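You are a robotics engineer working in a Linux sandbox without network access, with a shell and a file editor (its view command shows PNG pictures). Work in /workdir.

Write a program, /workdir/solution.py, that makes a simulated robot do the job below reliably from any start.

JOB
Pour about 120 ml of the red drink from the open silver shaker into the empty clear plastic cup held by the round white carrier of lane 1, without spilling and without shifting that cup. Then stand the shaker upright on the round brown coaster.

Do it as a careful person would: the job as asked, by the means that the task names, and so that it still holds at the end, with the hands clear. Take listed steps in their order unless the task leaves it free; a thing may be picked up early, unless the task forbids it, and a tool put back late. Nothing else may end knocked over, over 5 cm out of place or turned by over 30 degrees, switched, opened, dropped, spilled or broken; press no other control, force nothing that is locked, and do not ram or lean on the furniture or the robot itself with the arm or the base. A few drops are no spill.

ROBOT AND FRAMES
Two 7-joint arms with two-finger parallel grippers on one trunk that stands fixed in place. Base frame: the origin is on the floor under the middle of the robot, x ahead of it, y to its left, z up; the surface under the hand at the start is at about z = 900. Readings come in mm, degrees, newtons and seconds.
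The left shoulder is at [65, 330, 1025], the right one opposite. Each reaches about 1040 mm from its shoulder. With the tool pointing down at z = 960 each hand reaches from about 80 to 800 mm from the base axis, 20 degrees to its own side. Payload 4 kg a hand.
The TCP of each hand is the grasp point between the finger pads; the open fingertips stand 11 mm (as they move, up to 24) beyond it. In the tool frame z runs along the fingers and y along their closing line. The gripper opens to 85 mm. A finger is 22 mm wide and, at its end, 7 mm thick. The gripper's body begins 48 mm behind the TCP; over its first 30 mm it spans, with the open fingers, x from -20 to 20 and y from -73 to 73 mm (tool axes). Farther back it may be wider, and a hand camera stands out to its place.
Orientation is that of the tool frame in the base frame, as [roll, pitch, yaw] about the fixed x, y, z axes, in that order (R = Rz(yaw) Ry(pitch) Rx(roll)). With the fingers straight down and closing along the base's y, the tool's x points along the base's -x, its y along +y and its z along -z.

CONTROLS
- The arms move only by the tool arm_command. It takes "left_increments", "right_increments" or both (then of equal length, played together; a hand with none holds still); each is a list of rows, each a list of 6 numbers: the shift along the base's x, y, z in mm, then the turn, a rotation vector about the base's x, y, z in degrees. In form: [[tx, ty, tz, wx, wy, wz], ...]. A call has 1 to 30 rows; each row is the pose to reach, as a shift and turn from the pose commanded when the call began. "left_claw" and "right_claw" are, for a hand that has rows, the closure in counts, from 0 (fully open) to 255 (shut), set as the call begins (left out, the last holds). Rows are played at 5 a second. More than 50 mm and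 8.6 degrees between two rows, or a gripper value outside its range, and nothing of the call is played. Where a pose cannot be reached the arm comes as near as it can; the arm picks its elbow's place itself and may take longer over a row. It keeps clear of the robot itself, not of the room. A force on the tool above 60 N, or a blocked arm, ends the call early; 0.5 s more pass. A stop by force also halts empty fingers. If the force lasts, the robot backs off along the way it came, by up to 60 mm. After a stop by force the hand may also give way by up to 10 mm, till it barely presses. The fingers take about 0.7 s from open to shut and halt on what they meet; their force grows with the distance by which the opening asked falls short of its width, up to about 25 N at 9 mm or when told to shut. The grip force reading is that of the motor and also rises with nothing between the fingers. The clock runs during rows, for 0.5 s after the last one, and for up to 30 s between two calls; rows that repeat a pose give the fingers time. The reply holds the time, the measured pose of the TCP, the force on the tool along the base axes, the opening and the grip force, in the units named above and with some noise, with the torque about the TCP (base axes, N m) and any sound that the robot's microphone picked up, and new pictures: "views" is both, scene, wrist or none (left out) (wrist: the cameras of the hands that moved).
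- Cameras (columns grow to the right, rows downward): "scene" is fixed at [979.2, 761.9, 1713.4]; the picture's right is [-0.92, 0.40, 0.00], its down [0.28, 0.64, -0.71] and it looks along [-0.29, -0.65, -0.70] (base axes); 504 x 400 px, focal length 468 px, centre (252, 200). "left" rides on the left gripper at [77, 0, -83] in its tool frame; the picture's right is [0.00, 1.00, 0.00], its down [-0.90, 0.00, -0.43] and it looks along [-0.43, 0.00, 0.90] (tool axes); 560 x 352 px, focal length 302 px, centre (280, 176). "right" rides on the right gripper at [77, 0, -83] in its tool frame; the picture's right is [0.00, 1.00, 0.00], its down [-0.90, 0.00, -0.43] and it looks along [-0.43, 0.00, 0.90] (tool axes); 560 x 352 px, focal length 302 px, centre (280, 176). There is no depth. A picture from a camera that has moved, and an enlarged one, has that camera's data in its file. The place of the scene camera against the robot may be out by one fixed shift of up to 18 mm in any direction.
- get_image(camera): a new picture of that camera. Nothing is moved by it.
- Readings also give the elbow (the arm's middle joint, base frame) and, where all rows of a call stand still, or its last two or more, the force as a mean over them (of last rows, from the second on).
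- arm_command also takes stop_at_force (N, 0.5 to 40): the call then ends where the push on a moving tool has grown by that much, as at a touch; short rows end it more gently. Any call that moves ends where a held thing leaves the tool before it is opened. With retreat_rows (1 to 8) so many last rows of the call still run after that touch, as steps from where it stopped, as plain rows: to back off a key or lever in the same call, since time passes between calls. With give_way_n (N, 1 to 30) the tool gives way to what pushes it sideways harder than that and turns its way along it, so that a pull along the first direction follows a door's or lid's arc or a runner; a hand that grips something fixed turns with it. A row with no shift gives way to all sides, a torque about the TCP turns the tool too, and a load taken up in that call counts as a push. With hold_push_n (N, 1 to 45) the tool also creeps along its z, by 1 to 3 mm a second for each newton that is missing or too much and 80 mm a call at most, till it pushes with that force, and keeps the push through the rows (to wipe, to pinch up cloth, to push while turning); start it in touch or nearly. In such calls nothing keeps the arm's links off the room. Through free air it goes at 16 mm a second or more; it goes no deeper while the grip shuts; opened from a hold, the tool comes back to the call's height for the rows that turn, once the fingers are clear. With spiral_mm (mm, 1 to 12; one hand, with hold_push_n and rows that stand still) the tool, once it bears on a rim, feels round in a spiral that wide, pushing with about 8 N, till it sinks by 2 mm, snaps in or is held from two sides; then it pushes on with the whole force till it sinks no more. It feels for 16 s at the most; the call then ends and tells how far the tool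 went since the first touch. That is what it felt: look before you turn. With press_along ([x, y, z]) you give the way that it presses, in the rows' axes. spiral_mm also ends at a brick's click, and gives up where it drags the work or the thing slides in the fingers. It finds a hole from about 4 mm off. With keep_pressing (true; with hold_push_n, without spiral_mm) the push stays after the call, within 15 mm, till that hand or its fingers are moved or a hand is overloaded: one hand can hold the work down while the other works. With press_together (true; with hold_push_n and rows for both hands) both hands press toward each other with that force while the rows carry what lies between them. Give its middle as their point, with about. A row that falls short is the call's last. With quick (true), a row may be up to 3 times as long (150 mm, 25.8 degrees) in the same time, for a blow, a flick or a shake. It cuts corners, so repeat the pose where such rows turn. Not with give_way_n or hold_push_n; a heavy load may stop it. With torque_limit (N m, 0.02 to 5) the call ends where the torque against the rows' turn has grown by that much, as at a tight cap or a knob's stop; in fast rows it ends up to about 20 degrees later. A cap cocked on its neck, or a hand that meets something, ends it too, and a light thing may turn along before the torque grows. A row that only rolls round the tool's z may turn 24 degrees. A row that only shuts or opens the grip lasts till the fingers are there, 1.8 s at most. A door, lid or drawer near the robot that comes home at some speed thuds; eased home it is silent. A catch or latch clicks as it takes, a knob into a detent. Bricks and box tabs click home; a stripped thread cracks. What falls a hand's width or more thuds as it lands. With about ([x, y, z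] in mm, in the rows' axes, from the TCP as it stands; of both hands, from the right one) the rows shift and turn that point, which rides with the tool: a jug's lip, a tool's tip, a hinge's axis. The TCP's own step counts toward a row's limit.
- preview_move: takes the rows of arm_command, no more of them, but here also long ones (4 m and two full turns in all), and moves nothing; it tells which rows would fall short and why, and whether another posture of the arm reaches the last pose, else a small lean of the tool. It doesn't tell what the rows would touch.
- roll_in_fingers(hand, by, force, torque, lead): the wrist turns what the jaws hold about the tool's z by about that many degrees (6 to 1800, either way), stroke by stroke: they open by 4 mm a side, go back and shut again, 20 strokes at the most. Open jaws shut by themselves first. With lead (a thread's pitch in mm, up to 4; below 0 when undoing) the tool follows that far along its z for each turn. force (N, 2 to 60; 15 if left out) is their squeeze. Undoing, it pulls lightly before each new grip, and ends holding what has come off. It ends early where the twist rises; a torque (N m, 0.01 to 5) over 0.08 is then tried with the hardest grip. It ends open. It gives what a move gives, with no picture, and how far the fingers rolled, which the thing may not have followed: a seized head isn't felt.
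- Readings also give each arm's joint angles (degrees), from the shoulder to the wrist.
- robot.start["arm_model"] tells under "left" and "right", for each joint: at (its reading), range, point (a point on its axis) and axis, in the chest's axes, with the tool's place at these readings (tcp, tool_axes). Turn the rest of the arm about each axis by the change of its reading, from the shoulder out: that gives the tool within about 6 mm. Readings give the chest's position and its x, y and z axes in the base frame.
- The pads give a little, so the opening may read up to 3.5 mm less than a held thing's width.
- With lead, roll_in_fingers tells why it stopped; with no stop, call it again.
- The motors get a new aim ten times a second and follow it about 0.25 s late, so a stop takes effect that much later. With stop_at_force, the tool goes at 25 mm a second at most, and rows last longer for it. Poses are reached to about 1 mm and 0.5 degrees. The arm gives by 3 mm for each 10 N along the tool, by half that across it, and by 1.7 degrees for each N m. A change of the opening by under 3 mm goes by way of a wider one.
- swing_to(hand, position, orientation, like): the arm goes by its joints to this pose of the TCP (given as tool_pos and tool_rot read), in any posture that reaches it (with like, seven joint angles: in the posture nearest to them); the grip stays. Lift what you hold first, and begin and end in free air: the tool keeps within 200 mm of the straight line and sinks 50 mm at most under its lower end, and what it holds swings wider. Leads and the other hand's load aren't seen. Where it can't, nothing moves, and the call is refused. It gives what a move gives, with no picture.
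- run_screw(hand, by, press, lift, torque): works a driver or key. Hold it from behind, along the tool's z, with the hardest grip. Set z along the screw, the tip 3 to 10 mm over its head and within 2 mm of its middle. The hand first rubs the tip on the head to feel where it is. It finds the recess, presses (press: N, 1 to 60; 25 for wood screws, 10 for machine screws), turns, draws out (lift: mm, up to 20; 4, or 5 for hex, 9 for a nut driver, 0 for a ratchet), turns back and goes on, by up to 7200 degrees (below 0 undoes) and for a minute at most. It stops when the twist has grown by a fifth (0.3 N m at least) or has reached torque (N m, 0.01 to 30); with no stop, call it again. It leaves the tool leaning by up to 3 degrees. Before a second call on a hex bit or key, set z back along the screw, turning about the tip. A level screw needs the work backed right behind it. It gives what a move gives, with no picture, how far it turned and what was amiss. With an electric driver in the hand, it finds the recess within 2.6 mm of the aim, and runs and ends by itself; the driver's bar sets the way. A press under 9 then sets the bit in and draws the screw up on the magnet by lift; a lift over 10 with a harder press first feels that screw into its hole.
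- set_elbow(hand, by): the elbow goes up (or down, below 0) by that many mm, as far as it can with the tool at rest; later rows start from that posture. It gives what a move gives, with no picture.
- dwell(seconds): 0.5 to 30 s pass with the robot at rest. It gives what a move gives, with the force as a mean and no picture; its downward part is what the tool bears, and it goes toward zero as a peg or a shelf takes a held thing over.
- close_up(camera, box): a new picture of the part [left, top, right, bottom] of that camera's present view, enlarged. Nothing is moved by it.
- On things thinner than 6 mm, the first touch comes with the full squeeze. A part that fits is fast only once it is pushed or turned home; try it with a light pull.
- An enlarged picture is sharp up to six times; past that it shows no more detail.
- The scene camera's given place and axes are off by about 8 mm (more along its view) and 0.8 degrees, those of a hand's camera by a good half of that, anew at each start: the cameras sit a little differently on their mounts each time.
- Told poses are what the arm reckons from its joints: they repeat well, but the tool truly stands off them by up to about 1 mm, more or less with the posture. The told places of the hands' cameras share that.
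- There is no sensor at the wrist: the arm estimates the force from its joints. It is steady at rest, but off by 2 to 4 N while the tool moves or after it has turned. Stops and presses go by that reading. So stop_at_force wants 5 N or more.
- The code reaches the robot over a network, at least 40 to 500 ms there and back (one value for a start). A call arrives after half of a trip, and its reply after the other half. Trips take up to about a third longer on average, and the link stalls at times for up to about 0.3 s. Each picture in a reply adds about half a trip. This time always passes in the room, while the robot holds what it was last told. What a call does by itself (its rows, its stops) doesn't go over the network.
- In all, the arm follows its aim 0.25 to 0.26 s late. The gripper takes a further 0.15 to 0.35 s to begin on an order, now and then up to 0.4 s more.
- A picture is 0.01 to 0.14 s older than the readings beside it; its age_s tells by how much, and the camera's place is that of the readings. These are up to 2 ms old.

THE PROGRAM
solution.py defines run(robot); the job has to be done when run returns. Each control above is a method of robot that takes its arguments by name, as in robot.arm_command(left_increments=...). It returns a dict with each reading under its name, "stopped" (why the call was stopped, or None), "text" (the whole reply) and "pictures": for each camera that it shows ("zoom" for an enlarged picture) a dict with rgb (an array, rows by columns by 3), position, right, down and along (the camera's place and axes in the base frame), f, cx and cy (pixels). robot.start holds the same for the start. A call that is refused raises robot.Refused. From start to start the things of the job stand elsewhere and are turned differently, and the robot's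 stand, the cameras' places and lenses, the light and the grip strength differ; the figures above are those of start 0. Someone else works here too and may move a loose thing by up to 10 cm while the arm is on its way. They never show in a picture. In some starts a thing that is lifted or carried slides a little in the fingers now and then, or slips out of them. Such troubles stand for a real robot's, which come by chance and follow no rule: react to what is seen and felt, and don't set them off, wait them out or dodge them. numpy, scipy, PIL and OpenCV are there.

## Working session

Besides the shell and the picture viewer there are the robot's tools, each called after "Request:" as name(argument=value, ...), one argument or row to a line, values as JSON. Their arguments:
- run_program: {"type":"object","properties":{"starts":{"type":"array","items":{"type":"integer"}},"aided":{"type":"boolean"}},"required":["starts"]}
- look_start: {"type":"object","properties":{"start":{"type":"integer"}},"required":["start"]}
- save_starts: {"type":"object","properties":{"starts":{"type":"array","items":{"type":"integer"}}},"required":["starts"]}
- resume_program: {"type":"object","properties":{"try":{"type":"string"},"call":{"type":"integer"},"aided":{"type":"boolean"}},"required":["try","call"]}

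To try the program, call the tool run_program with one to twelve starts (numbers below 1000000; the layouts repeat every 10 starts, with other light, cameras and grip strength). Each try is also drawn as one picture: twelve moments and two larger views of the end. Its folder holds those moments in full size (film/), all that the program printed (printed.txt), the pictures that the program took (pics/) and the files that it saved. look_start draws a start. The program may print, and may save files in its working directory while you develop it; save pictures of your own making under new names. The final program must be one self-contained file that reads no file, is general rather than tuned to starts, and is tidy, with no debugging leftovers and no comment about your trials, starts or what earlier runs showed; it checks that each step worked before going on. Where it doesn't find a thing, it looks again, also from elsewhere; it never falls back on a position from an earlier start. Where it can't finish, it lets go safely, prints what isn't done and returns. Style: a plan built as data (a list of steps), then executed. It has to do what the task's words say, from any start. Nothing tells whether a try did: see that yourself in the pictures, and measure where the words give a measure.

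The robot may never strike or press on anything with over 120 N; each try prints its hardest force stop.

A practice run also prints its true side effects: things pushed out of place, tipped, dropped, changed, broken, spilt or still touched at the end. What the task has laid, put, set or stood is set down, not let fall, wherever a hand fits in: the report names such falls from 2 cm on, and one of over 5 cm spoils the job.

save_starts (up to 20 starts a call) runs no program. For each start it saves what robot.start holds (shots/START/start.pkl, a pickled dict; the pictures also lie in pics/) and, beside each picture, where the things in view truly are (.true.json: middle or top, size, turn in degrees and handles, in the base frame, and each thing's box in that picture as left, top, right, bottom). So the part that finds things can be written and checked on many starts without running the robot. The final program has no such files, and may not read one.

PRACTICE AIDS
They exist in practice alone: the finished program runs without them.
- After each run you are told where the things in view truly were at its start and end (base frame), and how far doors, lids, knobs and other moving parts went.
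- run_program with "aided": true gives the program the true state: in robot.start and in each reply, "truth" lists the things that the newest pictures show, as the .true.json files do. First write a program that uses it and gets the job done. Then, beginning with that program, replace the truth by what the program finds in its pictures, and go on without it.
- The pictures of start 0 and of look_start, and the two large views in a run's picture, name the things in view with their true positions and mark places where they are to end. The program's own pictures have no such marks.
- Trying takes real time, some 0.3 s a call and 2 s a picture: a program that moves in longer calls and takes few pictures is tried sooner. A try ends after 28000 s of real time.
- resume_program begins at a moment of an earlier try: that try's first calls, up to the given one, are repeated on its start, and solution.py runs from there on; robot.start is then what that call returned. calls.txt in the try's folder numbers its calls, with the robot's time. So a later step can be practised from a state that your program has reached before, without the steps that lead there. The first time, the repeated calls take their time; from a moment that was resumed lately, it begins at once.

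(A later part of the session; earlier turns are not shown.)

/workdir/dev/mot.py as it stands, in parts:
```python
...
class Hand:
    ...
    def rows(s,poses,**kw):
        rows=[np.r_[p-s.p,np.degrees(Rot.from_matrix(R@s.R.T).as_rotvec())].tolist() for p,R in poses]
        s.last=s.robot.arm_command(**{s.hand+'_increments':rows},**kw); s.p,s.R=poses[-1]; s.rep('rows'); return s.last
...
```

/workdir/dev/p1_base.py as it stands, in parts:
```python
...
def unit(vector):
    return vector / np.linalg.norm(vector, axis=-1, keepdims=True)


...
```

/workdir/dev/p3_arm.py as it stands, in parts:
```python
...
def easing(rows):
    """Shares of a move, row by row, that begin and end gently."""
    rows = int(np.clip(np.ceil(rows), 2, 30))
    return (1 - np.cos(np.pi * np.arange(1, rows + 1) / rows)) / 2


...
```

```bash
cd /workdir/dev; cat p4_job.py
```

```text
# ---------------------------------------------------------------- the job

WORK_AREA = (250, 1250, -250, 750)
LANES_AREA = (650, 1250, -450, 250)
# Views of the left hand's camera (eye, heading, dip): those always taken, and those for a second look.
SURVEY_VIEWS = [((420, 520, 1430), 0, 80), ((420, 150, 1430), 0, 80), ((600, 300, 1400), 0, 65)]
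FURTHER_VIEWS = [((560, 50, 1380), -25, 65), ((560, 560, 1380), 25, 65)]
# Places of the right wrist from which its camera overlooks the counter.
LOOKOUTS = [(440, -440, 1190), (500, -280, 1330), (620, -480, 1230)]

GRIP_HEIGHT = 64.0
CARRY_LIFT = 28.0
APPROACH = [(105, 170), (105, 60), (50, 35)]  # stops on the way to the grip: back, up
STAND_OFF = 170.0  # from the cup to the shaker, where it begins to tilt
READY_TILT, LAST_TILT = 44.0, 92.0
LIP_SHORT, LIP_GAP = 12.0, 12.0  # the lip stays short of the cup's middle, the wall above its rim
CENTRED = 15.0  # the shaker's whole foot is then on the coaster
ML_PER_DEGREE = 13.5
RUN_ON_S, CUT_OFF_S = 2.0, 0.7  # the flow lasts this long after tilting stops, and after tilting back


class Job:
    """What is known of the scene, and the steps that act on it."""

    def __init__(self, robot):
        self.robot = robot
        self.left, self.right = Arm(robot, "left"), Arm(robot, "right")
        self.mounts = {"scene": np.zeros(6)}
        self.cup = self.shaker = self.coaster = self.clutter = self.empty_wall = self.watch_view = None
        self.pitch = self.pour_heading = None
        self.grip_width = None  # while the shaker is held
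        self.mouth = self.axis = None  # of the held shaker, in the tool frame
        self.tilt = 0.0
        self.poured, self.pour_done, self.stood = 0.0, False, False

    # ------------------------------------------------------------ looking

    def look(self, camera):
        data = self.robot.get_image(camera=camera)["pictures"][camera]
        if camera not in self.mounts and (mount := measure_mount(data)) is not None:
            self.mounts[camera] = mount
        return Picture(camera, data, self.mounts.get(camera, np.zeros(6)))

    def close_up(self, view, point, reach):
        """New, enlarged picture of what lies within `reach` of a point of a camera's present view."""
        half = view.size / 2 * np.clip(2 * reach * view.scale(point) / view.size[1], 1 / 6, 1)
        middle = np.clip(view.project(point), half, view.size - half)
        box = [int(round(edge)) for edge in (*(middle - half), *(middle + half))]
        data = self.robot.close_up(camera=view.camera, box=box)["pictures"]["zoom"]
        return Picture(view.camera, data, self.mounts.get(view.camera, np.zeros(6)))

    def find(self, view, spot, fit, area):
        """Spot likely places in a view and give the first that a close-up confirms; or None."""
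        for guess in spot(view, area):
            found = fit(self.close_up(view, guess, 75), guess)
            if found is not None:
                return found
        return None

    def views_from_the_right(self, target):
        """Views of a place from the right hand's lookouts and from the scene camera, one by one."""
        for number, wrist in enumerate(np.array(LOOKOUTS, float)):
            dip = np.degrees(np.arctan2(wrist[2] - target[2], max(apart(wrist, target) - 230, 150)))
            rotation = facing(min(heading_of(target - wrist), 75), max(dip - CAMERA_DIP, 5))
            if self.right.pose.position[2] < COUNTER_Z + 200:
                self.right.glide(shifted(self.right.pose, back=40, up=120))
            if np.linalg.norm(wrist + HAND * rotation[:, 2] - self.right.pose.position) > 1:
                self.right.swing(Pose(wrist + HAND * rotation[:, 2], rotation))
            yield self.look("right")
            if number > 0:
                yield self.look("scene")

    def find_cup(self):
        middle = np.array([np.mean(LANES_AREA[:2]), np.mean(LANES_AREA[2:]), CUP_RIM_Z])
        for view in self.views_from_the_right(middle):
            self.cup = self.find(view, spot_cup, fit_cup, LANES_AREA)
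            if self.cup is not None:
                return
        raise Trouble("no clear cup is to be seen in a carrier")

    def survey(self):
        """Find the shaker, the coaster and whatever else stands about."""
        shaker = coaster = None
        views = []
        for place in [*SURVEY_VIEWS, *FURTHER_VIEWS, None]:
            if place in FURTHER_VIEWS and shaker is not None and coaster is not None:
                continue
            if place:
                self.left.swing(viewpoint(*place))
            views.append(self.look("left" if place else "scene"))
            if shaker is None:
                shaker = self.find(views[-1], spot_shaker, fit_shaker, WORK_AREA)
            if coaster is None:
                coaster = self.find(views[-1], spot_coaster, fit_coaster, WORK_AREA)
            if coaster is None and shaker is not None and self.pour_done:
                coaster = self.find(views[-1], spot_coaster, fit_half_hidden_coaster, round_about(shaker, 90))
        if shaker is None or coaster is None:
            raise Trouble(f"no {'upright shaker' if shaker is None else 'coaster'} is to be seen")
        self.shaker, self.coaster = shaker, coaster
        self.align_scene_camera(views[-1])
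        self.stood = self.pour_done and apart(shaker, coaster) < CENTRED
        self.clutter = Clutter(views, self.cup, [shaker, coaster])

    def align_scene_camera(self, view):
        """Shift the scene camera so that it sees the coaster where the hand's camera did."""
        seen = self.find(view, spot_coaster, fit_coaster, round_about(self.coaster, 55))
        if seen is not None:
            self.mounts["scene"] = self.mounts["scene"] + np.r_[(self.coaster - seen) @ view.axes, 0, 0, 0]
            view.eye = view.eye + self.coaster - seen

    def watch_cup(self):
        """Choose how to pour, and set the right hand's camera where it sees the lip and the level."""
        reach = heading_of(self.cup - self.left.shoulder)

        def effort(choice):
            self.pitch, self.pour_heading = choice
            self.assume_true_grip()
            strain = max(self.left.strain(pose, None) for pose in (self.beside_cup(0), self.over_cup(75)))
            return strain + 0.03 * (10 - self.pitch) + 0.002 * abs(self.pour_heading - reach - 10)

        self.pitch, self.pour_heading = min(
            ((pitch, reach + off) for pitch in (10, 7, 4) for off in range(-10, 36, 3)), key=effort)
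        heading = self.pour_heading + 63
        pose = viewpoint(self.cup - 290 * level(heading) + 68 * UP, heading + 4, 11, roll=90)
        self.right.swing(shifted(pose, up=110))
        self.right.glide(pose)
        self.watch_view = self.look("right")
        cup = fit_cup(self.close_up(self.watch_view, self.cup, 70), at_height(self.cup, CUP_RIM_Z), least_seen=0.6)
        if cup is None:
            cup = self.find(self.watch_view, spot_cup, fit_cup, round_about(self.cup, 60))
        if cup is None or "right" not in self.mounts:
            raise Trouble("the cup cannot be measured from close by")
        self.cup = cup

    # ------------------------------------------------------------ handling the shaker

    def easiest_grip(self, foot):
        """Pose of the left hand round a shaker with its foot here, from the side that suits best."""
        grip = foot + GRIP_HEIGHT * UP
        reach = heading_of(grip - self.left.shoulder)
        poses = {off: Pose(grip, facing(reach + off, self.pitch)) for off in range(-84, 85, 4)}
        strain = {off: max(self.left.strain(shifted(pose, *stop), self.clutter) for stop in [(0, 0), *APPROACH])
                  for off, pose in poses.items()}
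        best = min(poses, key=lambda off: strain[off] + 0.002 * abs(off)
                   + 0.001 * abs(reach + off - self.pour_heading))
        if strain[best] > 1.5:
            raise Trouble(f"the hand has no room at {np.round(foot)}")
        return poses[best]

    def approach(self, first):
        """Bring the open fingers round the shaker, looking at each stop. False if it has moved."""
        grip = self.easiest_grip(self.shaker - SHAKER_HEIGHT * UP)
        for number, stop in enumerate(APPROACH):
            (self.left.swing if first and not number else self.left.glide)(shifted(grip, *stop))
            view = self.look("left")
            mouth = next((fit_shaker(view, guess) for guess in spot_shaker(view, round_about(self.shaker, 140))), None)
            if mouth is None or "left" not in self.mounts:
                raise Trouble("the shaker is no longer where it was seen")
            moved, self.shaker = apart(mouth, self.shaker), mouth
            if moved > (8 if number else 25):
                self.left.glide(shifted(grip, *APPROACH[0]))
                return False
            grip = Pose(mouth - (SHAKER_HEIGHT - GRIP_HEIGHT) * UP, grip.rotation)
        self.left.glide(grip, speed=50)
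        return True

    def assume_true_grip(self):
        self.axis = facing(0, self.pitch).T @ UP
        self.mouth = (SHAKER_HEIGHT - GRIP_HEIGHT) * self.axis

    def pick_up(self):
        if not any(self.approach(first=attempt == 0) for attempt in range(4)):
            raise Trouble("the shaker keeps moving")
        self.left.set_fingers(255)
        if not 66 < self.left.read("opening") < 77:
            raise Trouble(f"the fingers shut to {self.left.read('opening')} mm, which is not the shaker's width")
        self.grip_width, self.stood = self.left.read("opening"), False
        self.assume_true_grip()
        self.left.glide(shifted(self.left.pose, up=CARRY_LIFT), speed=30)
        self.check_grip()

    def check_grip(self):
        """The shaker tapers, so the fingers' opening tells how far it has slid along its axis."""
        width = self.left.read("opening")
        if not 65.5 < width < 76.5:
            raise Trouble(f"the shaker has slipped: the grip went from {self.grip_width} to {width} mm")
        slid = (self.grip_width - width) / (2 * np.tan(np.radians(SHAKER_FLARE_DEG)))
        if abs(slid) > 5:
            self.mouth, self.grip_width = self.mouth + slid * self.axis, width

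    def carry(self, pose):
        """Carry the upright shaker to a pose, round whatever is in the way."""
        paths = {bow: path_between(self.left.pose, pose, 80, bow) for bow in range(-150, 151, 30)}
        best = min(paths, key=lambda bow: 0.0003 * abs(bow)
                   + np.mean([self.left.strain(row, self.clutter) for row in paths[bow]]))
        if min(self.left.room(row, self.clutter) for row in paths[best]) < -15:
            raise Trouble("there is no free way to carry the shaker")
        self.left.follow(paths[best])
        self.check_grip()

    def lower_till_standing(self, surface_z):
        """Lower the held shaker until the surface under it takes its weight."""
        position, rotation = self.left.pose
        foot = position + rotation @ (self.mouth - SHAKER_HEIGHT * self.axis)
        hanging = self.left.read("contact_force")[2]
        for drop in (max(foot[2] - surface_z, 0) + 3, 4, 4, 4, 4):
            aim = shifted(self.left.pose, up=-drop)
            self.left.glide(aim, speed=12, may_touch=True, stop_at_force=7)
            held_up = self.left.measured().position[2] - aim.position[2]
            if held_up > 1.5 and (held_up > 4 or self.left.read("contact_force")[2] > hanging + 2):
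                return
        raise Trouble("the shaker found nothing to stand on")

    def release(self):
        """Open the left hand and draw it back and up."""
        self.left.set_fingers(0)
        self.grip_width = None
        grip = self.left.pose
        if grip.position[2] < COUNTER_Z + SHAKER_HEIGHT + 40:
            near = self.shaker is None or apart(grip.position, self.shaker) < 70
            back = APPROACH[0][0] if near else 0
            self.left.glide(shifted(grip, back, 35), speed=60)
            self.left.glide(shifted(grip, back, APPROACH[0][1]))

    def let_go_safely(self):
        """From any state: right the shaker, stand it down where it is and clear the hand."""
        if self.tilt:
            self.leave_cup()
        if self.grip_width is not None:
            self.shaker = self.left.pose.position + self.left.pose.rotation @ self.mouth
            if self.left.read("opening") > 50:
                self.lower_till_standing(COUNTER_Z)
        self.release()

    # ------------------------------------------------------------ pouring

    def tilted(self, tilt):
        return turn(tilt * level(self.pour_heading)) @ facing(self.pour_heading, self.pitch)

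    def beside_cup(self, tilt):
        place = self.cup + STAND_OFF * level(self.pour_heading + 90) - 30 * level(self.pour_heading)
        return Pose(at_height(place, COUNTER_Z + GRIP_HEIGHT + CARRY_LIFT + tilt / 4), self.tilted(tilt))

    def lip_offset(self, rotation, mouth, axis):
        """From the tool to the lowest point of the shaker's rim."""
        axis = rotation @ axis
        return rotation @ mouth + SHAKER_RIM_R * unit(axis[2] * axis - UP)

    def over_cup(self, tilt):
        """Pose with the lip low over the cup, while the wall clears its rim and the hand the counter."""
        rotation = self.tilted(tilt)
        wall_drop = (CUP_RIM_R + CUP_BEAD / 2 - LIP_SHORT) / np.tan(np.radians(min(tilt + SHAKER_FLARE_DEG, 90)))
        lip = self.cup + LIP_SHORT * level(self.pour_heading + 90) + (LIP_GAP + wall_drop) * UP
        position = lip - self.lip_offset(rotation, self.mouth, self.axis)
        return Pose(at_height(position, max(position[2], COUNTER_Z + 97)), rotation)

    def tilt_to(self, tilt, pose_at, rate=15.0):
        begin, self.tilt = self.tilt, max(tilt, self.tilt)
        self.left.follow([pose_at(begin + share * (tilt - begin)) for share in easing(5 * abs(tilt - begin) / rate)])
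        self.tilt = tilt

    def track_mouth(self, picture):
        """See how the shaker sits in the fingers now. False if its mouth isn't seen."""
        position, rotation = self.left.measured()
        seen = fit_held_mouth(picture, position + rotation @ self.mouth, rotation @ self.axis, rotation[:, 1])
        if seen is None:
            return False
        mouth, axis = rotation.T @ (seen[0] - position), rotation.T @ seen[1]
        if np.linalg.norm(self.lip_offset(rotation, mouth, axis) - self.lip_offset(rotation, self.mouth, self.axis)) > 3:
            self.mouth, self.axis = mouth, axis
        return True

    def bring_to_cup(self):
        self.carry(self.beside_cup(0))
        self.tilt_to(READY_TILT, self.beside_cup)
        self.check_grip()
        mouth = self.left.pose.position + self.left.pose.rotation @ self.mouth
        if not any(self.track_mouth(self.close_up(self.watch_view, mouth, reach)) for reach in (75, 100)):
            raise Trouble("the held shaker's mouth is not to be seen")
        self.left.glide(self.over_cup(READY_TILT), speed=40)

    def measure_pour(self):
        """One picture for both the level in the cup and the place of the lip."""
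        self.check_grip()
        for _ in range(3):
            picture = self.close_up(self.watch_view, self.cup + 20 * (UP + level(self.pour_heading + 90)), 70)
            wall = cup_wall(picture, self.cup)
            if self.empty_wall is None:
                self.empty_wall = wall
            self.poured = drink_in_cup(wall, self.empty_wall)
            if self.track_mouth(picture):
                return
        raise Trouble("the shaker's lip is no longer to be seen over the cup")

    def tip_till_full(self):
        """Tilt in steps that shrink as the level nears the mark."""
        dry_level, clock = self.poured, self.left.reading["clock"]
        flow = 0.0
        while WANTED_ML - self.poured - CUT_OFF_S * flow > 2.0 and self.tilt < LAST_TILT:
            missing = WANTED_ML - self.poured - RUN_ON_S * flow
            flowing = self.poured > dry_level + 3
            step = np.clip(0.5 * missing / ML_PER_DEGREE, *((0.1, 1.0) if flowing else (0.5, 2.0)))
            before, then = self.poured, clock
            self.tilt_to(self.tilt + step, self.over_cup)
            self.measure_pour()
            clock = self.left.reading["clock"]
            flow = max(self.poured - before, 0) / (clock - then)

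    def pour(self):
        self.measure_pour()
        for _ in range(3):
            self.tip_till_full()
            reached = self.tilt
            self.stop_flow()
            self.left.rest(1.5)
            self.measure_pour()
            if self.poured > WANTED_ML - 9:
                self.pour_done = True
                return
            self.tilt_to(reached - 3, self.over_cup, rate=6)
        raise Trouble(f"only about {self.poured:.0f} ml came out of the shaker")

    def stop_flow(self):
        shares = np.sin(np.linspace(0, np.pi / 2, 13)[1:])
        self.left.follow([self.over_cup(self.tilt + share * (READY_TILT - self.tilt)) for share in shares])
        self.tilt = READY_TILT

    def leave_cup(self):
        if self.tilt > READY_TILT:
            self.stop_flow()
        self.left.glide(self.beside_cup(self.tilt), speed=50)
        self.tilt_to(0, self.beside_cup)

    # ------------------------------------------------------------ putting the shaker away

    def stand_on_coaster(self):
        """Carry the shaker over the coaster, see that it still lies there, and set the shaker down."""
        if self.tilt:
            self.leave_cup()
        next(self.views_from_the_right(self.coaster))
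        for _ in range(4):
            self.hover_over(self.coaster)
            area = round_about(self.coaster, 160)
            sightings = ((view.camera, self.find(view, spot_coaster, fit_half_hidden_coaster, area))
                         for view in self.views_from_the_right(self.coaster))
            camera, seen = next((sighting for sighting in sightings if sighting[1] is not None), (None, None))
            # A coaster that no view shows lies hidden under the hand.
            if seen is None or apart(seen, self.coaster) < (25 if camera == "scene" else 15):
                self.lower_till_standing(self.coaster[2])
                self.shaker = self.coaster + SHAKER_HEIGHT * UP
                self.release()
                return
            self.coaster = seen
        raise Trouble("the coaster keeps moving")

    def hover_over(self, place):
        rotation = self.easiest_grip(place).rotation
        foot = rotation @ (self.mouth - SHAKER_HEIGHT * self.axis)
        self.carry(Pose(at_height(place, COUNTER_Z + CARRY_LIFT) - foot, rotation))

    def check_standing(self):
        """See that the shaker stands upright in the middle of the coaster."""
        area = round_about(self.coaster, 140)
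        for view in self.views_from_the_right(self.coaster):
            mouth = self.find(view, spot_shaker_on_coaster, fit_shaker, area)
            coaster = self.find(view, spot_coaster, fit_half_hidden_coaster, area)
            if mouth is not None and coaster is not None and apart(mouth, coaster) < CENTRED:
                self.stood = True
                return
        raise Trouble("the shaker is not seen to stand in the middle of the coaster")


Step = namedtuple("Step", "name action for_pouring back_to")

PLAN = [
    Step("find the cup", Job.find_cup, True, "find the cup"),
    Step("survey the counter", Job.survey, False, "survey the counter"),
    Step("watch the cup", Job.watch_cup, True, "find the cup"),
    Step("pick up the shaker", Job.pick_up, False, "survey the counter"),
    Step("bring it to the cup", Job.bring_to_cup, True, "survey the counter"),
    Step("pour", Job.pour, True, "survey the counter"),
    Step("stand it on the coaster", Job.stand_on_coaster, False, "survey the counter"),
    Step("check that it stands", Job.check_standing, False, "survey the counter"),
]
MOST_SETBACKS = 5


def execute(job, plan):
    """Do the steps in order. After one that fails, let go safely and go back to the step it names."""
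    names = [step.name for step in plan]
    index = setbacks = 0
    while not job.stood and setbacks <= MOST_SETBACKS:
        step = plan[index]
        try:
            if not (step.for_pouring and job.pour_done):
                step.action(job)
            index += 1
        except (Trouble, job.robot.Refused) as trouble:
            print(f"Could not {step.name}: {trouble}")
            job.let_go_safely()
            index, setbacks = names.index(step.back_to), setbacks + 1


def run(robot):
    job = Job(robot)
    try:
        execute(job, PLAN)
    except (Trouble, robot.Refused) as trouble:
        print(f"Could not clear the hand: {trouble}")
    print(f"The cup holds about {job.poured:.0f} ml.")
    if not job.pour_done:
        print(f"Not done: pouring {WANTED_ML:.0f} ml into the cup.")
    print("The shaker stands on the coaster." if job.stood else "Not done: standing the shaker on the coaster.")
```

```bash
cd /workdir/runs; ls; cut -c1-230 006_start9/log.txt | tail -40; cat 006_start9/printed.txt; tail -15 006_start9/calls.txt | cut -c1-300
```

```text
002_start6
003_start6
004_start6
005_start0
005_start3
005_start5
005_start9
006_start0
006_start3
006_start9
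== find the cup
10.0 r [ 696.5 -269.  1163. ] h34 err [-0.2 -0.   0.3] [-18  24  -2 110  63 -58 -40] Fz -1.5 o 85.3  
    measure_mount  [ 0.4 -2.6  7.5 -0.  -0.1 -0.2] 1.0
    fit_cup right [ 992.3 -123.   976.8] 0.64
== survey the counter
23.6 l [ 405.5  520.  1317.7] h0 err [ 0.2 -0.2 -0.5] [-48  -5   1  72 -26  88  44] Fz 1.0 o 85.3  sh [576.0, 326.0, 979.0] tilt 0 inhand [-58.7 194.7 373.6]
    measure_mount  [-0.2 -2.5  1.1  0.3  0.  -0.1] 0.99
    fit_shaker left [ 575.7  326.5 1058.5] 1.0
    fit_coaster left [760.6 135.9 906. ] 1.0
31.3 l [ 405.5  150.  1317.7] h0 err [-0.5 -0.5  0.2] [ 44  -6  -2  72  25  88 -42] Fz 0.4 o 85.3  sh [576.0, 326.0, 979.0] tilt 0 inhand [ -57.3 -176.2  375.4]
34.6 l [ 615.1  300.  1287.8] h0 err [0.1 0.2 0.1] [25  0 20 82  5 47 -7] Fz 1.5 o 85.3  sh [576.0, 326.0, 979.0] tilt 0 inhand [-262.8  -24.8  167.2]
    fit_coaster scene [766.7 129.4 906. ] 1.0
== watch the cup
41.6 r [ 849.6 -250.  1134.2] h32 err [-0.3 -0.6 -0.1] [ -11   40   -3   81   71  -42 -140] Fz -2.3 o 85.3  
43.4 r [ 849.6 -250.  1024.2] h32 err [-0.3  0.1  0.2] [ -11   49   -3   86   59  -49 -122] Fz -4.0 o 85.3  
    fit_cup right [ 991.4 -123.2  977.4] 0.9
== pick up the shaker
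51.8 l [ 494.8  259.5 1135.5] h40 err [-0.2 -0.   0.3] [ 54  21   1 124 -95 -88  34] Fz 3.2 o 85.3  sh [576.0, 326.0, 979.0] tilt 0 inhand [-148.9   -0.1  116. ]
    fit_shaker left [ 577.   328.  1056.5] 0.99
53.9 l [ 496.1  261.  1023.5] h40 err [-0.1 -0.1 -0.1] [ 54  39   2 129 -94 -86  12] Fz 3.7 o 85.3  sh [576.0, 326.0, 979.0] tilt 0 inhand [-37.1   0.4 106. ]
    fit_shaker left [ 575.   326.2 1058.3] 0.85
55.7 l [ 536.5  294.4 1000.3] h40 err [-0.3  0.4 -0.6] [ 47  43   4 129 -85 -82   8] Fz 1.9 o 85.3  sh [576.0, 326.0, 979.0] tilt 0 inhand [-17.1   1.3  51.9]
    fit_shaker left [ 571.5  323.1 1059.5] 0.75
58.4 l [571.5 323.1 966.5] h40 err [-0.  -0.2 -0.2] [ 42  49   7 127 -77 -80   3] Fz 2.3 o 85.3  sh [576.0, 326.0, 979.0] tilt 0 inhand [13.   0.5  4.5]
60.6 l [571.5 323.1 966.5] h40 err [-0.  -0.7 -0.1] [ 42  49   7 127 -77 -80   3] Fz 3.7 o 72.0  sh [576.0, 326.0, 979.0] tilt 0 inhand [13.   0.1  4.8]
62.3 l [571.5 323.1 994.5] h40 err [-0.3  0.1  0.1] [ 42  44   7 127 -78 -79   8] Fz -3.5 o 72.0  sh [576.0, 327.0, 1008.0] tilt 0 inhand [13.8  0.1  5.1]
== bring it to the cup
69.8 l [988.1  49.4 992. ] h-9 err [-0.3 -0.5 -2.5] [ 23  70   6  51 -25 -27  16] Fz -0.9 o 72.0  sh [994.0, 47.0, 1002.0] tilt 0 inhand [12.9  0.9  5.5]
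74.3 l [ 988.1   49.4 1003. ] h-6 err [ 0.3  0.3 -0.5] [ 32  71  29  51 -34 -23  47] Fz -0.5 o 72.0  sh [993.0, 39.0, 1012.0] tilt 44 inhand [14.1  0.5  5.2]
    held (array([-0.2,  5.7,  1.7]), 0.4) 1.0 tilt 44.0 ml 0.0
77.7 l [1002.9  -14.9  997. ] h-6 err [ -1.    1.2 -31.2] [ 35  81  39  33 -74 -14  77] Fz 0.6 o 72.0 stopped in row 9 (left hand): the arm was blocked; the commanded pose is now the measured one sh [1006.0, -24.0, 975.0] tilt 45 
!! Trouble('the left arm stopped short: stopped in row 9 (left hand): the arm was blocked; the commanded pose is now the measured one')
80.5 l [ 988.1   49.4 1003. ] h-6 err [ -1.3   1.  -35.3] [ 32  73  30  51 -33 -22  45] Fz -2.4 o 72.0 stopped in row 8 (left hand): the arm was blocked; the commanded pose is now the measured one sh [991.0, 39.0, 977.0] tilt 45 i
Could not bring it to the cup: the left arm stopped short: stopped in row 9 (left hand): the arm was blocked; the commanded pose is now the measured one
Could not clear the hand: the left arm stopped short: stopped in row 8 (left hand): the arm was blocked; the commanded pose is now the measured one
The cup holds about 0 ml.
Not done: pouring 120 ml into the cup.
Not done: standing the shaker on the coaster.
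17 43.9 s close_up
18 51.8 s swing_to
19 52.0 s get_image
20 53.9 s arm_command
21 54.1 s get_image
22 55.7 s arm_command
23 55.9 s get_image
24 58.4 s arm_command
25 60.6 s arm_command
26 62.3 s arm_command
27 69.8 s arm_command
28 74.3 s arm_command
29 74.5 s close_up
30 77.7 s arm_command
31 80.5 s arm_command
```

View /workdir/runs/006_start9/film.png

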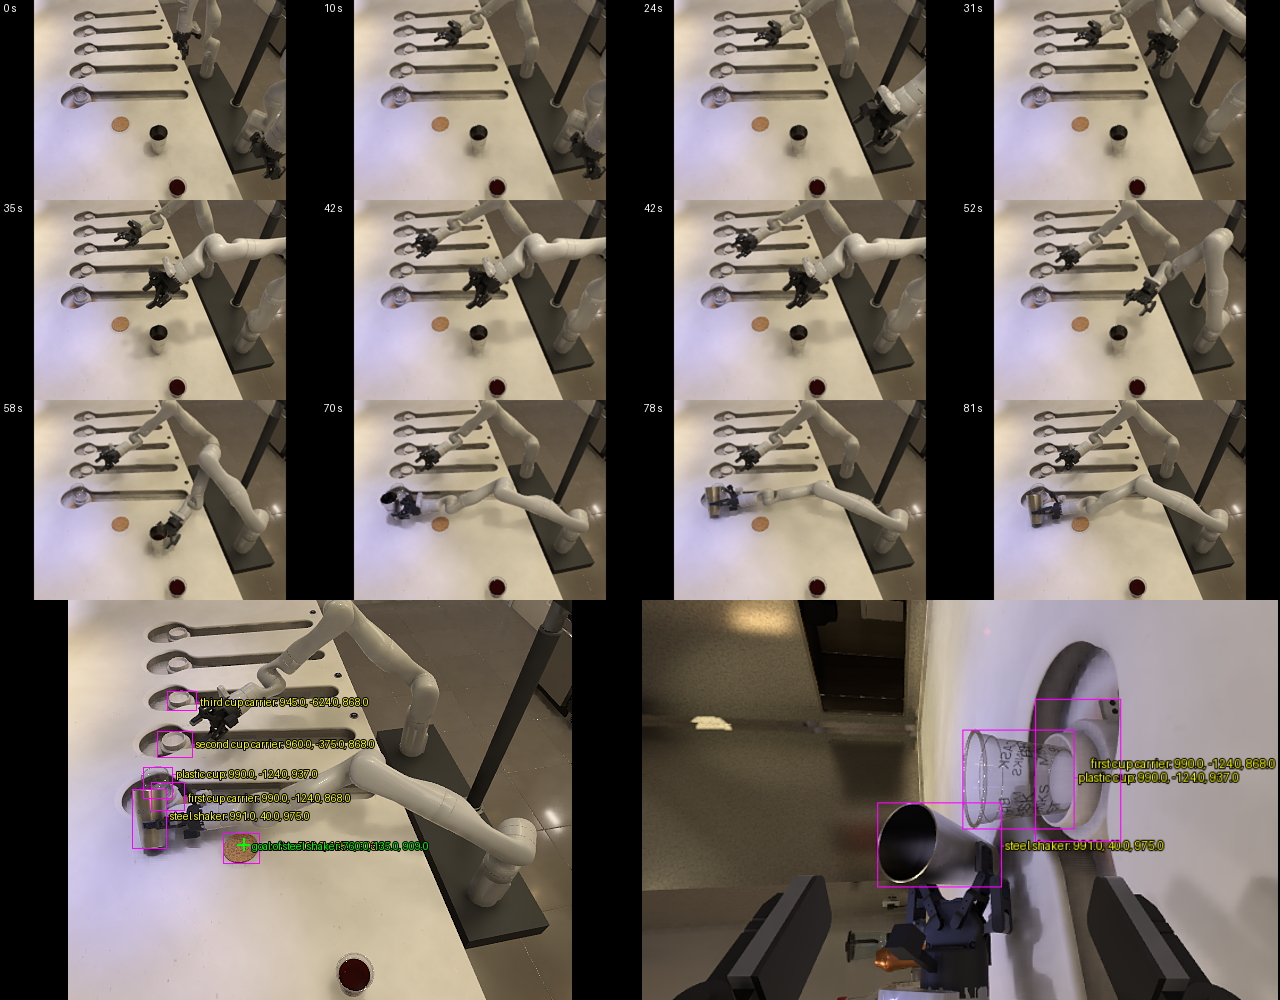

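```bash
cd /workdir/runs; for s in 0 3; do grep -E '^[0-9.]+ l' 006_start$s/log.txt | cut -c1-110 | tail -n +9; echo; done
```

```text
67.1 l [769.7 393.3 994.1] h-23 err [-0.2  0.  -0.1] [-25  46  -3 103  56 -58 -24] Fz -4.6 o 71.6  sh [775.0, 
74.2 l [953.6  99.6 992. ] h-14 err [-0.2 -0.3 -0.2] [ 22  60  15  67   4 -26 -16] Fz -2.8 o 71.6  sh [959.0, 
78.2 l [ 953.6   99.6 1003. ] h-7 err [ 0.5 -0.1 -0.6] [ 38  67  44  67  -7 -24  10] Fz 0.5 o 71.6  sh [958.0,
81.9 l [961.1  31.  997. ] h-7 err [ 0.2 -0.2 -0.4] [ 43  73  52  57 -19 -15  12] Fz 0.1 o 71.6  sh [965.0, 21
84.2 l [961.4  32.1 997. ] h-6 err [-0.  -0.9 -0.4] [ 43  73  53  57 -18 -15  13] Fz -0.7 o 71.6  sh [965.0, 2
86.4 l [961.7  33.1 997. ] h-6 err [ 0.1  0.1 -0.6] [ 44  74  54  57 -19 -15  14] Fz 0.9 o 71.6  sh [965.0, 23
88.5 l [961.9  34.  997. ] h-6 err [ 0.4 -0.3 -0.2] [ 44  74  56  57 -19 -14  14] Fz -0.1 o 71.6  sh [966.0, 2
90.6 l [962.1  34.8 997. ] h-6 err [0.1 0.1 0.1] [ 44  75  57  57 -19 -14  15] Fz -1.2 o 71.6  sh [965.0, 24.0
92.9 l [962.2  35.5 997. ] h-6 err [ 0.4  0.1 -0.8] [ 45  76  59  57 -20 -14  16] Fz 0.1 o 71.6  sh [966.0, 24
95.8 l [962.3  36.  997. ] h-5 err [-0.1  0.1  0.6] [ 45  76  60  57 -19 -14  17] Fz -0.4 o 71.6  sh [965.0, 2
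98.1 l [962.5  36.5 997. ] h-5 err [ 0.1 -0.2  0.5] [ 45  77  61  57 -20 -14  17] Fz 0.5 o 71.6  sh [966.0, 25
100.3 l [962.5  36.8 997. ] h-5 err [ 0.2 -0.1  1. ] [ 46  77  62  57 -19 -13  18] Fz -0.1 o 71.6  sh [966.0, 
102.5 l [962.6  37.  997. ] h-5 err [-0.3 -0.4  0.8] [ 46  78  64  57 -20 -13  19] Fz 1.2 o 71.6  sh [966.0, 2
104.8 l [962.6  37.  998.3] h-5 err [ 0.1 -0.2  0.1] [ 46  79  66  57 -20 -13  19] Fz 0.7 o 71.6  sh [966.0, 2
107.1 l [ 962.6   37.  1000.6] h-4 err [ 0.3 -0.4  0.5] [ 47  79  66  57 -20 -13  20] Fz -0.1 o 71.6  sh [966.
110.0 l [ 962.6   36.9 1001.7] h-4 err [-0.4 -0.5 -0.3] [ 47  79  66  57 -19 -14  20] Fz 1.7 o 71.6  sh [965.0
113.0 l [ 962.5   36.9 1002.9] h-4 err [ 0.7  0.9 -0.4] [ 47  79  67  57 -19 -13  21] Fz 0.5 o 71.6  sh [966.0
115.9 l [ 962.5   36.7 1004.1] h-4 err [ 0.3 -0.1  0.6] [ 47  79  68  57 -19 -13  21] Fz 1.7 o 71.6  sh [966.0
118.1 l [ 962.5   36.6 1005.3] h-4 err [ 0.3 -0.8 -0.1] [ 47  80  68  57 -19 -13  22] Fz 1.1 o 71.6  sh [966.0
120.4 l [ 962.4   36.4 1006.5] h-4 err [ 0.3  0.4 -0.8] [ 47  80  69  57 -19 -13  22] Fz 0.0 o 71.6  sh [965.0
122.7 l [ 963.6   38.9 1007. ] h-4 err [0.3 0.2 0.1] [ 47  80  70  57 -19 -13  22] Fz 3.2 o 71.6  sh [967.0, 2
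124.8 l [ 963.6   38.9 1007.1] h-4 err [ 0.2  0.2 -0.1] [ 47  80  70  57 -19 -13  22] Fz 2.2 o 71.6  sh [967.0
127.1 l [ 963.6   38.7 1008. ] h-4 err [ 0.1 -0.3 -0. ] [ 47  80  70  57 -19 -13  22] Fz 0.8 o 71.6  sh [966.0
129.3 l [ 963.6   38.6 1008.4] h-4 err [ 0.5 -0.   0.4] [ 47  80  70  57 -18 -13  23] Fz 1.8 o 71.6  sh [967.0
131.4 l [ 963.6   38.6 1008.6] h-4 err [ 0.4 -0.   0.2] [ 47  80  70  57 -18 -13  23] Fz 2.0 o 71.6  sh [967.0
133.7 l [ 963.5   38.6 1008.7] h-4 err [0.5 0.  0.1] [ 47  80  70  57 -18 -13  23] Fz 2.6 o 71.6  sh [967.0, 2
137.8 l [962.7  33.  997. ] h-7 err [0.2 0.4 0.8] [ 42  72  51  57 -18 -14  13] Fz 2.1 o 71.6  sh [967.0, 23.0
143.6 l [ 953.6   99.6 1003. ] h-7 err [0.1 0.5 0.4] [ 38  67  45  67  -7 -24  10] Fz 2.1 o 71.6  sh [957.0, 9
147.6 l [953.6  99.6 992. ] h-14 err [-0.   0.6  0. ] [ 21  61  14  67   3 -27 -15] Fz 0.4 o 71.6  sh [959.0, 
159.2 l [1056.9  257.4  992.5] h8 err [-0.  -0.6 -0.1] [ 22  79  58  35 -37   2 -20] Fz 0.3 o 71.6  sh [1063.0
172.2 l [1056.9  257.4  967.5] h8 err [ 0.2 -0.5  4.9] [ 22  81  59  35 -38   0 -22] Fz 2.2 o 71.6 stopped in 
174.0 l [1057.1  256.9  972.4] h8 err [0.  0.1 0.1] [ 22  81  59  35 -38   0 -22] Fz 3.0 o 85.2  sh [1063.0, 2
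177.1 l [ 953.1  242.6 1007.4] h8 err [-0.2  0.7  0.2] [ 31  62  41  71 -23 -20 -16] Fz 2.1 o 85.2  sh [1063.0
179.2 l [ 953.1  242.6 1142.4] h8 err [-0.2  1.   0.2] [ 31  52  44  64 -21  -4 -13] Fz 0.6 o 85.2  sh [1063.0

58.4 l [492.  303.1 994.5] h57 err [-0.3  0.   0.5] [  50   41    5  118 -107  -82   21] Fz -5.4 o 72.0  sh [4
65.2 l [959.6  47.5 992. ] h-16 err [-0.3 -0.1 -0.5] [ 16  63  -5  60  -7 -23  10] Fz -4.7 o 71.6  sh [961.0, 
68.9 l [ 959.6   47.5 1003. ] h-9 err [ 0.  -0.5 -0.5] [ 32  65  27  60 -18 -23  36] Fz -5.2 o 71.6  sh [959.0
72.5 l [967.1 -21.6 997. ] h-9 err [ 0.1 -0.1  0.3] [ 39  72  39  48 -39 -13  43] Fz -4.5 o 71.6  sh [966.0, -
73.9 l [967.4 -20.5 997. ] h-9 err [0.2 0.6 0.1] [ 40  73  41  48 -39 -13  44] Fz -4.4 o 71.6  sh [967.0, -30.
75.4 l [967.7 -19.5 997. ] h-9 err [ 0.5  0.1 -0.2] [ 40  73  42  48 -40 -13  45] Fz -4.0 o 71.6  sh [967.0, -
76.8 l [968.  -18.5 997. ] h-8 err [ 0.  -0.4  0.9] [ 41  74  44  48 -40 -13  46] Fz -3.8 o 71.6  sh [967.0, -
78.3 l [968.2 -17.7 997. ] h-8 err [-0.1  0.   0.4] [ 41  74  45  48 -40 -13  47] Fz -3.6 o 71.6  sh [967.0, -
79.7 l [968.4 -17.  997. ] h-8 err [-0.6 -0.2 -0.6] [ 42  74  46  48 -40 -13  48] Fz -4.7 o 71.6  sh [967.0, -
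81.2 l [968.6 -16.5 997. ] h-8 err [0.4 0.5 0.1] [ 42  75  48  48 -41 -12  49] Fz -4.3 o 71.6  sh [968.0, -27.
82.6 l [968.7 -16.  997. ] h-8 err [0.5 0.2 0.4] [ 42  76  50  48 -42 -12  50] Fz -4.2 o 71.6  sh [968.0, -27.
84.1 l [968.8 -15.7 997. ] h-8 err [-0.1 -0.6  0. ] [ 43  76  52  48 -42 -12  50] Fz -2.7 o 71.6  sh [968.0, -
85.6 l [968.8 -15.4 997. ] h-7 err [-0.4  0.1  1. ] [ 43  76  52  48 -42 -12  51] Fz -3.2 o 71.6  sh [967.0, -
87.0 l [968.9 -15.3 998.4] h-7 err [0.1 0.5 0.8] [ 44  77  54  48 -42 -12  52] Fz -2.8 o 71.6  sh [968.0, -26.
88.5 l [ 968.9  -15.3 1000.7] h-7 err [-0.2  0.2 -0.5] [ 44  77  56  48 -43 -12  53] Fz -2.2 o 71.6  sh [967.0
90.2 l [ 968.8  -15.5 1003.1] h-7 err [0.3 0.8 0.2] [ 44  78  57  48 -43 -12  54] Fz -3.0 o 71.6  sh [968.0, -
91.6 l [ 968.8  -15.6 1004.3] h-7 err [0.  0.4 0.9] [ 44  78  58  48 -43 -11  54] Fz -3.1 o 71.6  sh [967.0, -
93.1 l [ 968.7  -15.7 1005.5] h-7 err [-0.   0.6  0.5] [ 45  78  58  48 -43 -11  55] Fz -2.9 o 71.6  sh [967.0
95.3 l [ 968.7  -15.9 1006.7] h-7 err [-0.2 -0.1 -0.2] [ 45  79  60  48 -44 -11  55] Fz -1.2 o 71.6  sh [967.0
96.8 l [ 968.6  -16.1 1007.9] h-7 err [-0.1  0.3 -0.1] [ 45  78  60  48 -44 -11  55] Fz -2.2 o 71.6  sh [967.0
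98.3 l [ 968.6  -16.1 1008.4] h-7 err [-0.   0.4 -0.2] [ 45  79  61  48 -44 -11  56] Fz -1.9 o 71.6  sh [967.0
100.5 l [ 968.5  -16.4 1009.6] h-7 err [-0.1  0.1  0.3] [ 46  79  62  48 -44 -10  56] Fz -2.0 o 71.6  sh [967.
102.7 l [ 968.5  -16.4 1009.7] h-7 err [ 0.2  0.2 -0.2] [ 45  79  62  48 -44 -10  56] Fz -1.7 o 71.6  sh [967.
106.2 l [967.1 -21.6 997. ] h-9 err [0.4 0.1 0.2] [ 40  73  41  48 -40 -13  43] Fz -4.3 o 71.6  sh [967.0, -31
110.8 l [ 959.6   47.5 1003. ] h-9 err [-0.3  0.1  0.1] [ 33  65  27  60 -19 -23  37] Fz -4.1 o 71.6  sh [959.
114.5 l [959.6  47.5 992. ] h-16 err [ 0.   0.7 -0.1] [ 16  63  -4  60  -7 -23  10] Fz -2.6 o 71.6  sh [961.0,
126.1 l [735.3 270.8 994.2] h19 err [-0.1 -0.3  0.3] [ 27  43   7 112 -48 -59  15] Fz -2.3 o 71.6  sh [737.0, 
135.8 l [735.3 270.8 969.2] h19 err [-0.  -0.6  4.5] [ 27  46   7 112 -47 -61  13] Fz 2.8 o 71.6  sh [738.0, 2
138.3 l [735.3 270.8 969.2] h19 err [ 0.1 -0.6  4.7] [ 27  46   7 112 -47 -61  13] Fz -0.9 o 85.2  sh [738.0, 
141.0 l [ 636.1  236.3 1004.2] h19 err [ 0.5 -0.3  0.5] [ 37  37   4 126 -57 -68  13] Fz -2.5 o 85.2  sh [738.
142.9 l [ 636.1  236.3 1139.2] h19 err [ 0.3 -0.   0.1] [ 39  18   6 119 -68 -56  39] Fz -1.1 o 85.2  sh [738.
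```

```bash
cd /workdir/dev; cat > e3.py <<'EOF'

def run(robot):
    np.set_printoptions(precision=1,suppress=True,linewidth=200)
    def go(rows,**k):
        r=robot.arm_command(left_increments=[list(map(float,x)) for x in rows],**k)
        print(r['clock'],np.array(rows[-1]),np.array(r['left_tool_pos']),np.array(r['left_joint angles']),np.array(r['left_elbow']),r['left_contact_force'],r['stopped']); return r
    def mv(d,n=10):
        return go([np.r_[np.array(d)*s,0,0,0] for s in easing(n)])
    print(robot.start['left_tool_pos'])
    u=unit(np.array([928,-281,0.]))
    print(robot.preview_move(left_increments=[[15,-64,-6,0,0,0]])['text'])
    mv([0,0,30]); mv([0,0,0],3)
    for i in range(4):
        mv(-20*u); mv([0,0,-20]); mv([0,0,20]); mv([0,0,0],3)
EOF
cat p1_base.py p2_see.py p3_arm.py e3.py > ../solution.py
```

```text
(no output)
```

Request:
resume_program(
  try="006_start9",
  call=28,
  aided=true,
)

```text
start 9: the program ran to its end; ended at 117 s after 19 calls; force stops 0; side effects: shaker tipped; shaker is still touched; picture: runs/007_start9/film.png
truly, at the start (base frame, mm): steel shaker middle [576.0, 326.0, 979.0], turned -145.0 degrees; plastic cup middle [990.0, -124.0, 937.0], turned -28.0 degrees; coaster middle [760.0, 135.0, 903.0], turned 43.0 degrees; first lane key middle [295.0, -118.0, 904.0], slid to -0.0 (shut 0.0, open 3.0); cup of red drink middle [538.0, 555.0, 941.0], turned -70.0 degrees; second lane key middle [295.0, -387.0, 904.0], slid to -0.0 (shut 0.0, open 3.0)
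truly, at the end (base frame, mm): steel shaker middle [915.0, 62.0, 1005.0], turned 168.0 degrees; plastic cup middle [990.0, -124.0, 937.0], turned -28.0 degrees; coaster middle [760.0, 135.0, 903.0], turned 43.0 degrees; second cup carrier middle [960.0, -375.0, 868.0], slid to 0.0 (shut 0.0, open 609.0); first cup carrier middle [990.0, -124.0, 868.0], slid to 0.0 (shut 0.0, open 641.0); third cup carrier middle [945.0, -624.0, 868.0], slid to 0.0 (shut 0.0, open 591.0)
truly, parts that move: first lane key slides from 0 (shut) to 3 (open) mm: -0 at the start, -0 to -0 on the way, -0 at the end; second lane key slides from 0 (shut) to 3 (open) mm: -0 at the start, -0 to -0 on the way, -0 at the end; second cup carrier slides from 0 (shut) to 609 (open) mm: 0 at the start, 0 to 0 on the way, 0 at the end; first cup carrier slides from 0 (shut) to 641 (open) mm: 0 at the start, 0 to 0 on the way, 0 at the end; third cup carrier slides from 0 (shut) to 591 (open) mm: 0 at the start, 0 to 0 on the way, 0 at the end; top bar drawer unit drawer slides from 0 (shut) to 475 (open) mm: 0 at the start, 0 to 0 on the way, 0 at the end; second bar drawer unit drawer slides from 0 (shut) to 475 (open) mm: 0 at the start, 0 to 0 on the way, 0 at the end
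ocked; the commanded pose is now the measured one
79.0 [0. 0. 0. 0. 0. 0.] [987.8  49.9 997.1] [ 32.2  70.8  29.8  50.5 -34.2 -20.2  47.7] [ 401.   123.1 1160. ] [0.5, -2.7, -1.9] None
81.7 [-19.1   5.8  -0.    0.    0.    0. ] [968.6  55.6 996.7] [ 32.8  67.9  27.5  57.6 -29.7 -24.5  45.2] [ 392.   122.9 1181. ] [0.1, -2.4, -1.1] None
84.4 [  0.   0. -20.   0.   0.   0.] [968.9  55.9 976.7] [ 32.6  69.7  27.3  57.5 -29.6 -26.1  44.6] [ 396.  122. 1168.] [-0.1, -2.8, -0.9] None
87.1 [ 0.  0. 20.  0.  0.  0.] [968.7  55.6 997.1] [ 32.9  67.9  27.7  57.6 -29.7 -24.5  45.1] [ 392.1  123.  1180.9] [-1.2, -2.3, -2.4] None
88.4 [0. 0. 0. 0. 0. 0.] [968.7  55.6 996.6] [ 32.9  67.9  27.7  57.6 -29.7 -24.5  45.1] [ 391.9  123.1 1179.9] [-1.0, -2.8, -2.4] None
91.1 [-19.1   5.8  -0.    0.    0.    0. ] [949.   61.1 996.6] [ 33.6  65.3  26.3  64.  -26.8 -28.4  43.3] [ 383.   123.1 1198.1] [-0.5, -2.1, -2.3] None
93.8 [  0.   0. -20.   0.   0.   0.] [949.5  61.2 976.5] [ 33.5  67.2  26.1  63.8 -26.9 -30.   42.7] [ 387.9  121.  1185.1] [-1.7, -2.7, 0.2] None
96.5 [ 0.  0. 20.  0.  0.  0.] [949.2  61.6 996.8] [ 33.6  65.3  26.5  64.  -26.7 -28.3  43.2] [ 383.1  123.1 1198. ] [-0.3, -3.2, -1.6] None
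97.8 [0. 0. 0. 0. 0. 0.] [949.2  61.5 997. ] [ 33.6  65.3  26.5  64.  -26.8 -28.3  43.2] [ 383.1  123.1 1198. ] [-0.8, -3.5, -2.2] None
100.5 [-19.1   5.8  -0.    0.    0.    0. ] [930.5  66.8 997.1] [ 34.3  63.   25.6  69.6 -24.8 -31.7  41.8] [ 373.9  123.  1212.9] [-1.3, -2.9, -1.7] None
103.2 [  0.   0. -20.   0.   0.   0.] [930.9  67.7 977.5] [ 34.1  64.9  25.4  69.6 -24.8 -33.4  41.2] [ 379.9  121.  1201. ] [-1.4, -3.6, -0.2] None
105.9 [ 0.  0. 20.  0.  0.  0.] [930.4  67.2 996.8] [ 34.4  63.   25.7  69.7 -24.7 -31.7  41.7] [ 374.  123. 1213.] [-1.5, -3.6, -2.4] None
107.2 [0. 0. 0. 0. 0. 0.] [930.4  67.2 996.4] [ 34.4  63.   25.7  69.7 -24.7 -31.8  41.7] [ 374.  123. 1213.] [-1.5, -3.2, -2.5] None
109.9 [-19.1   5.8  -0.    0.    0.    0. ] [911.3  73.1 996.5] [ 35.1  60.9  25.2  75.1 -23.2 -35.   40.6] [ 366.   123.1 1227. ] [-0.3, -2.3, -1.9] None
112.5 [  0.   0. -20.   0.   0.   0.] [911.4  73.1 976.2] [ 34.9  63.   24.9  75.  -23.3 -36.8  40. ] [ 372.1  120.2 1214. ] [-1.7, -3.9, -1.4] None
115.3 [ 0.  0. 20.  0.  0.  0.] [910.9  72.8 997. ] [ 35.2  60.9  25.2  75.3 -23.1 -35.1  40.5] [ 364.8  123.  1226.9] [0.2, -3.0, -1.6] None
116.5 [0. 0. 0. 0. 0. 0.] [910.9  72.8 996.7] [ 35.1  60.9  25.2  75.3 -23.1 -35.1  40.5] [ 365.2  122.1 1226.9] [0.0, -2.8, -1.4] None
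```

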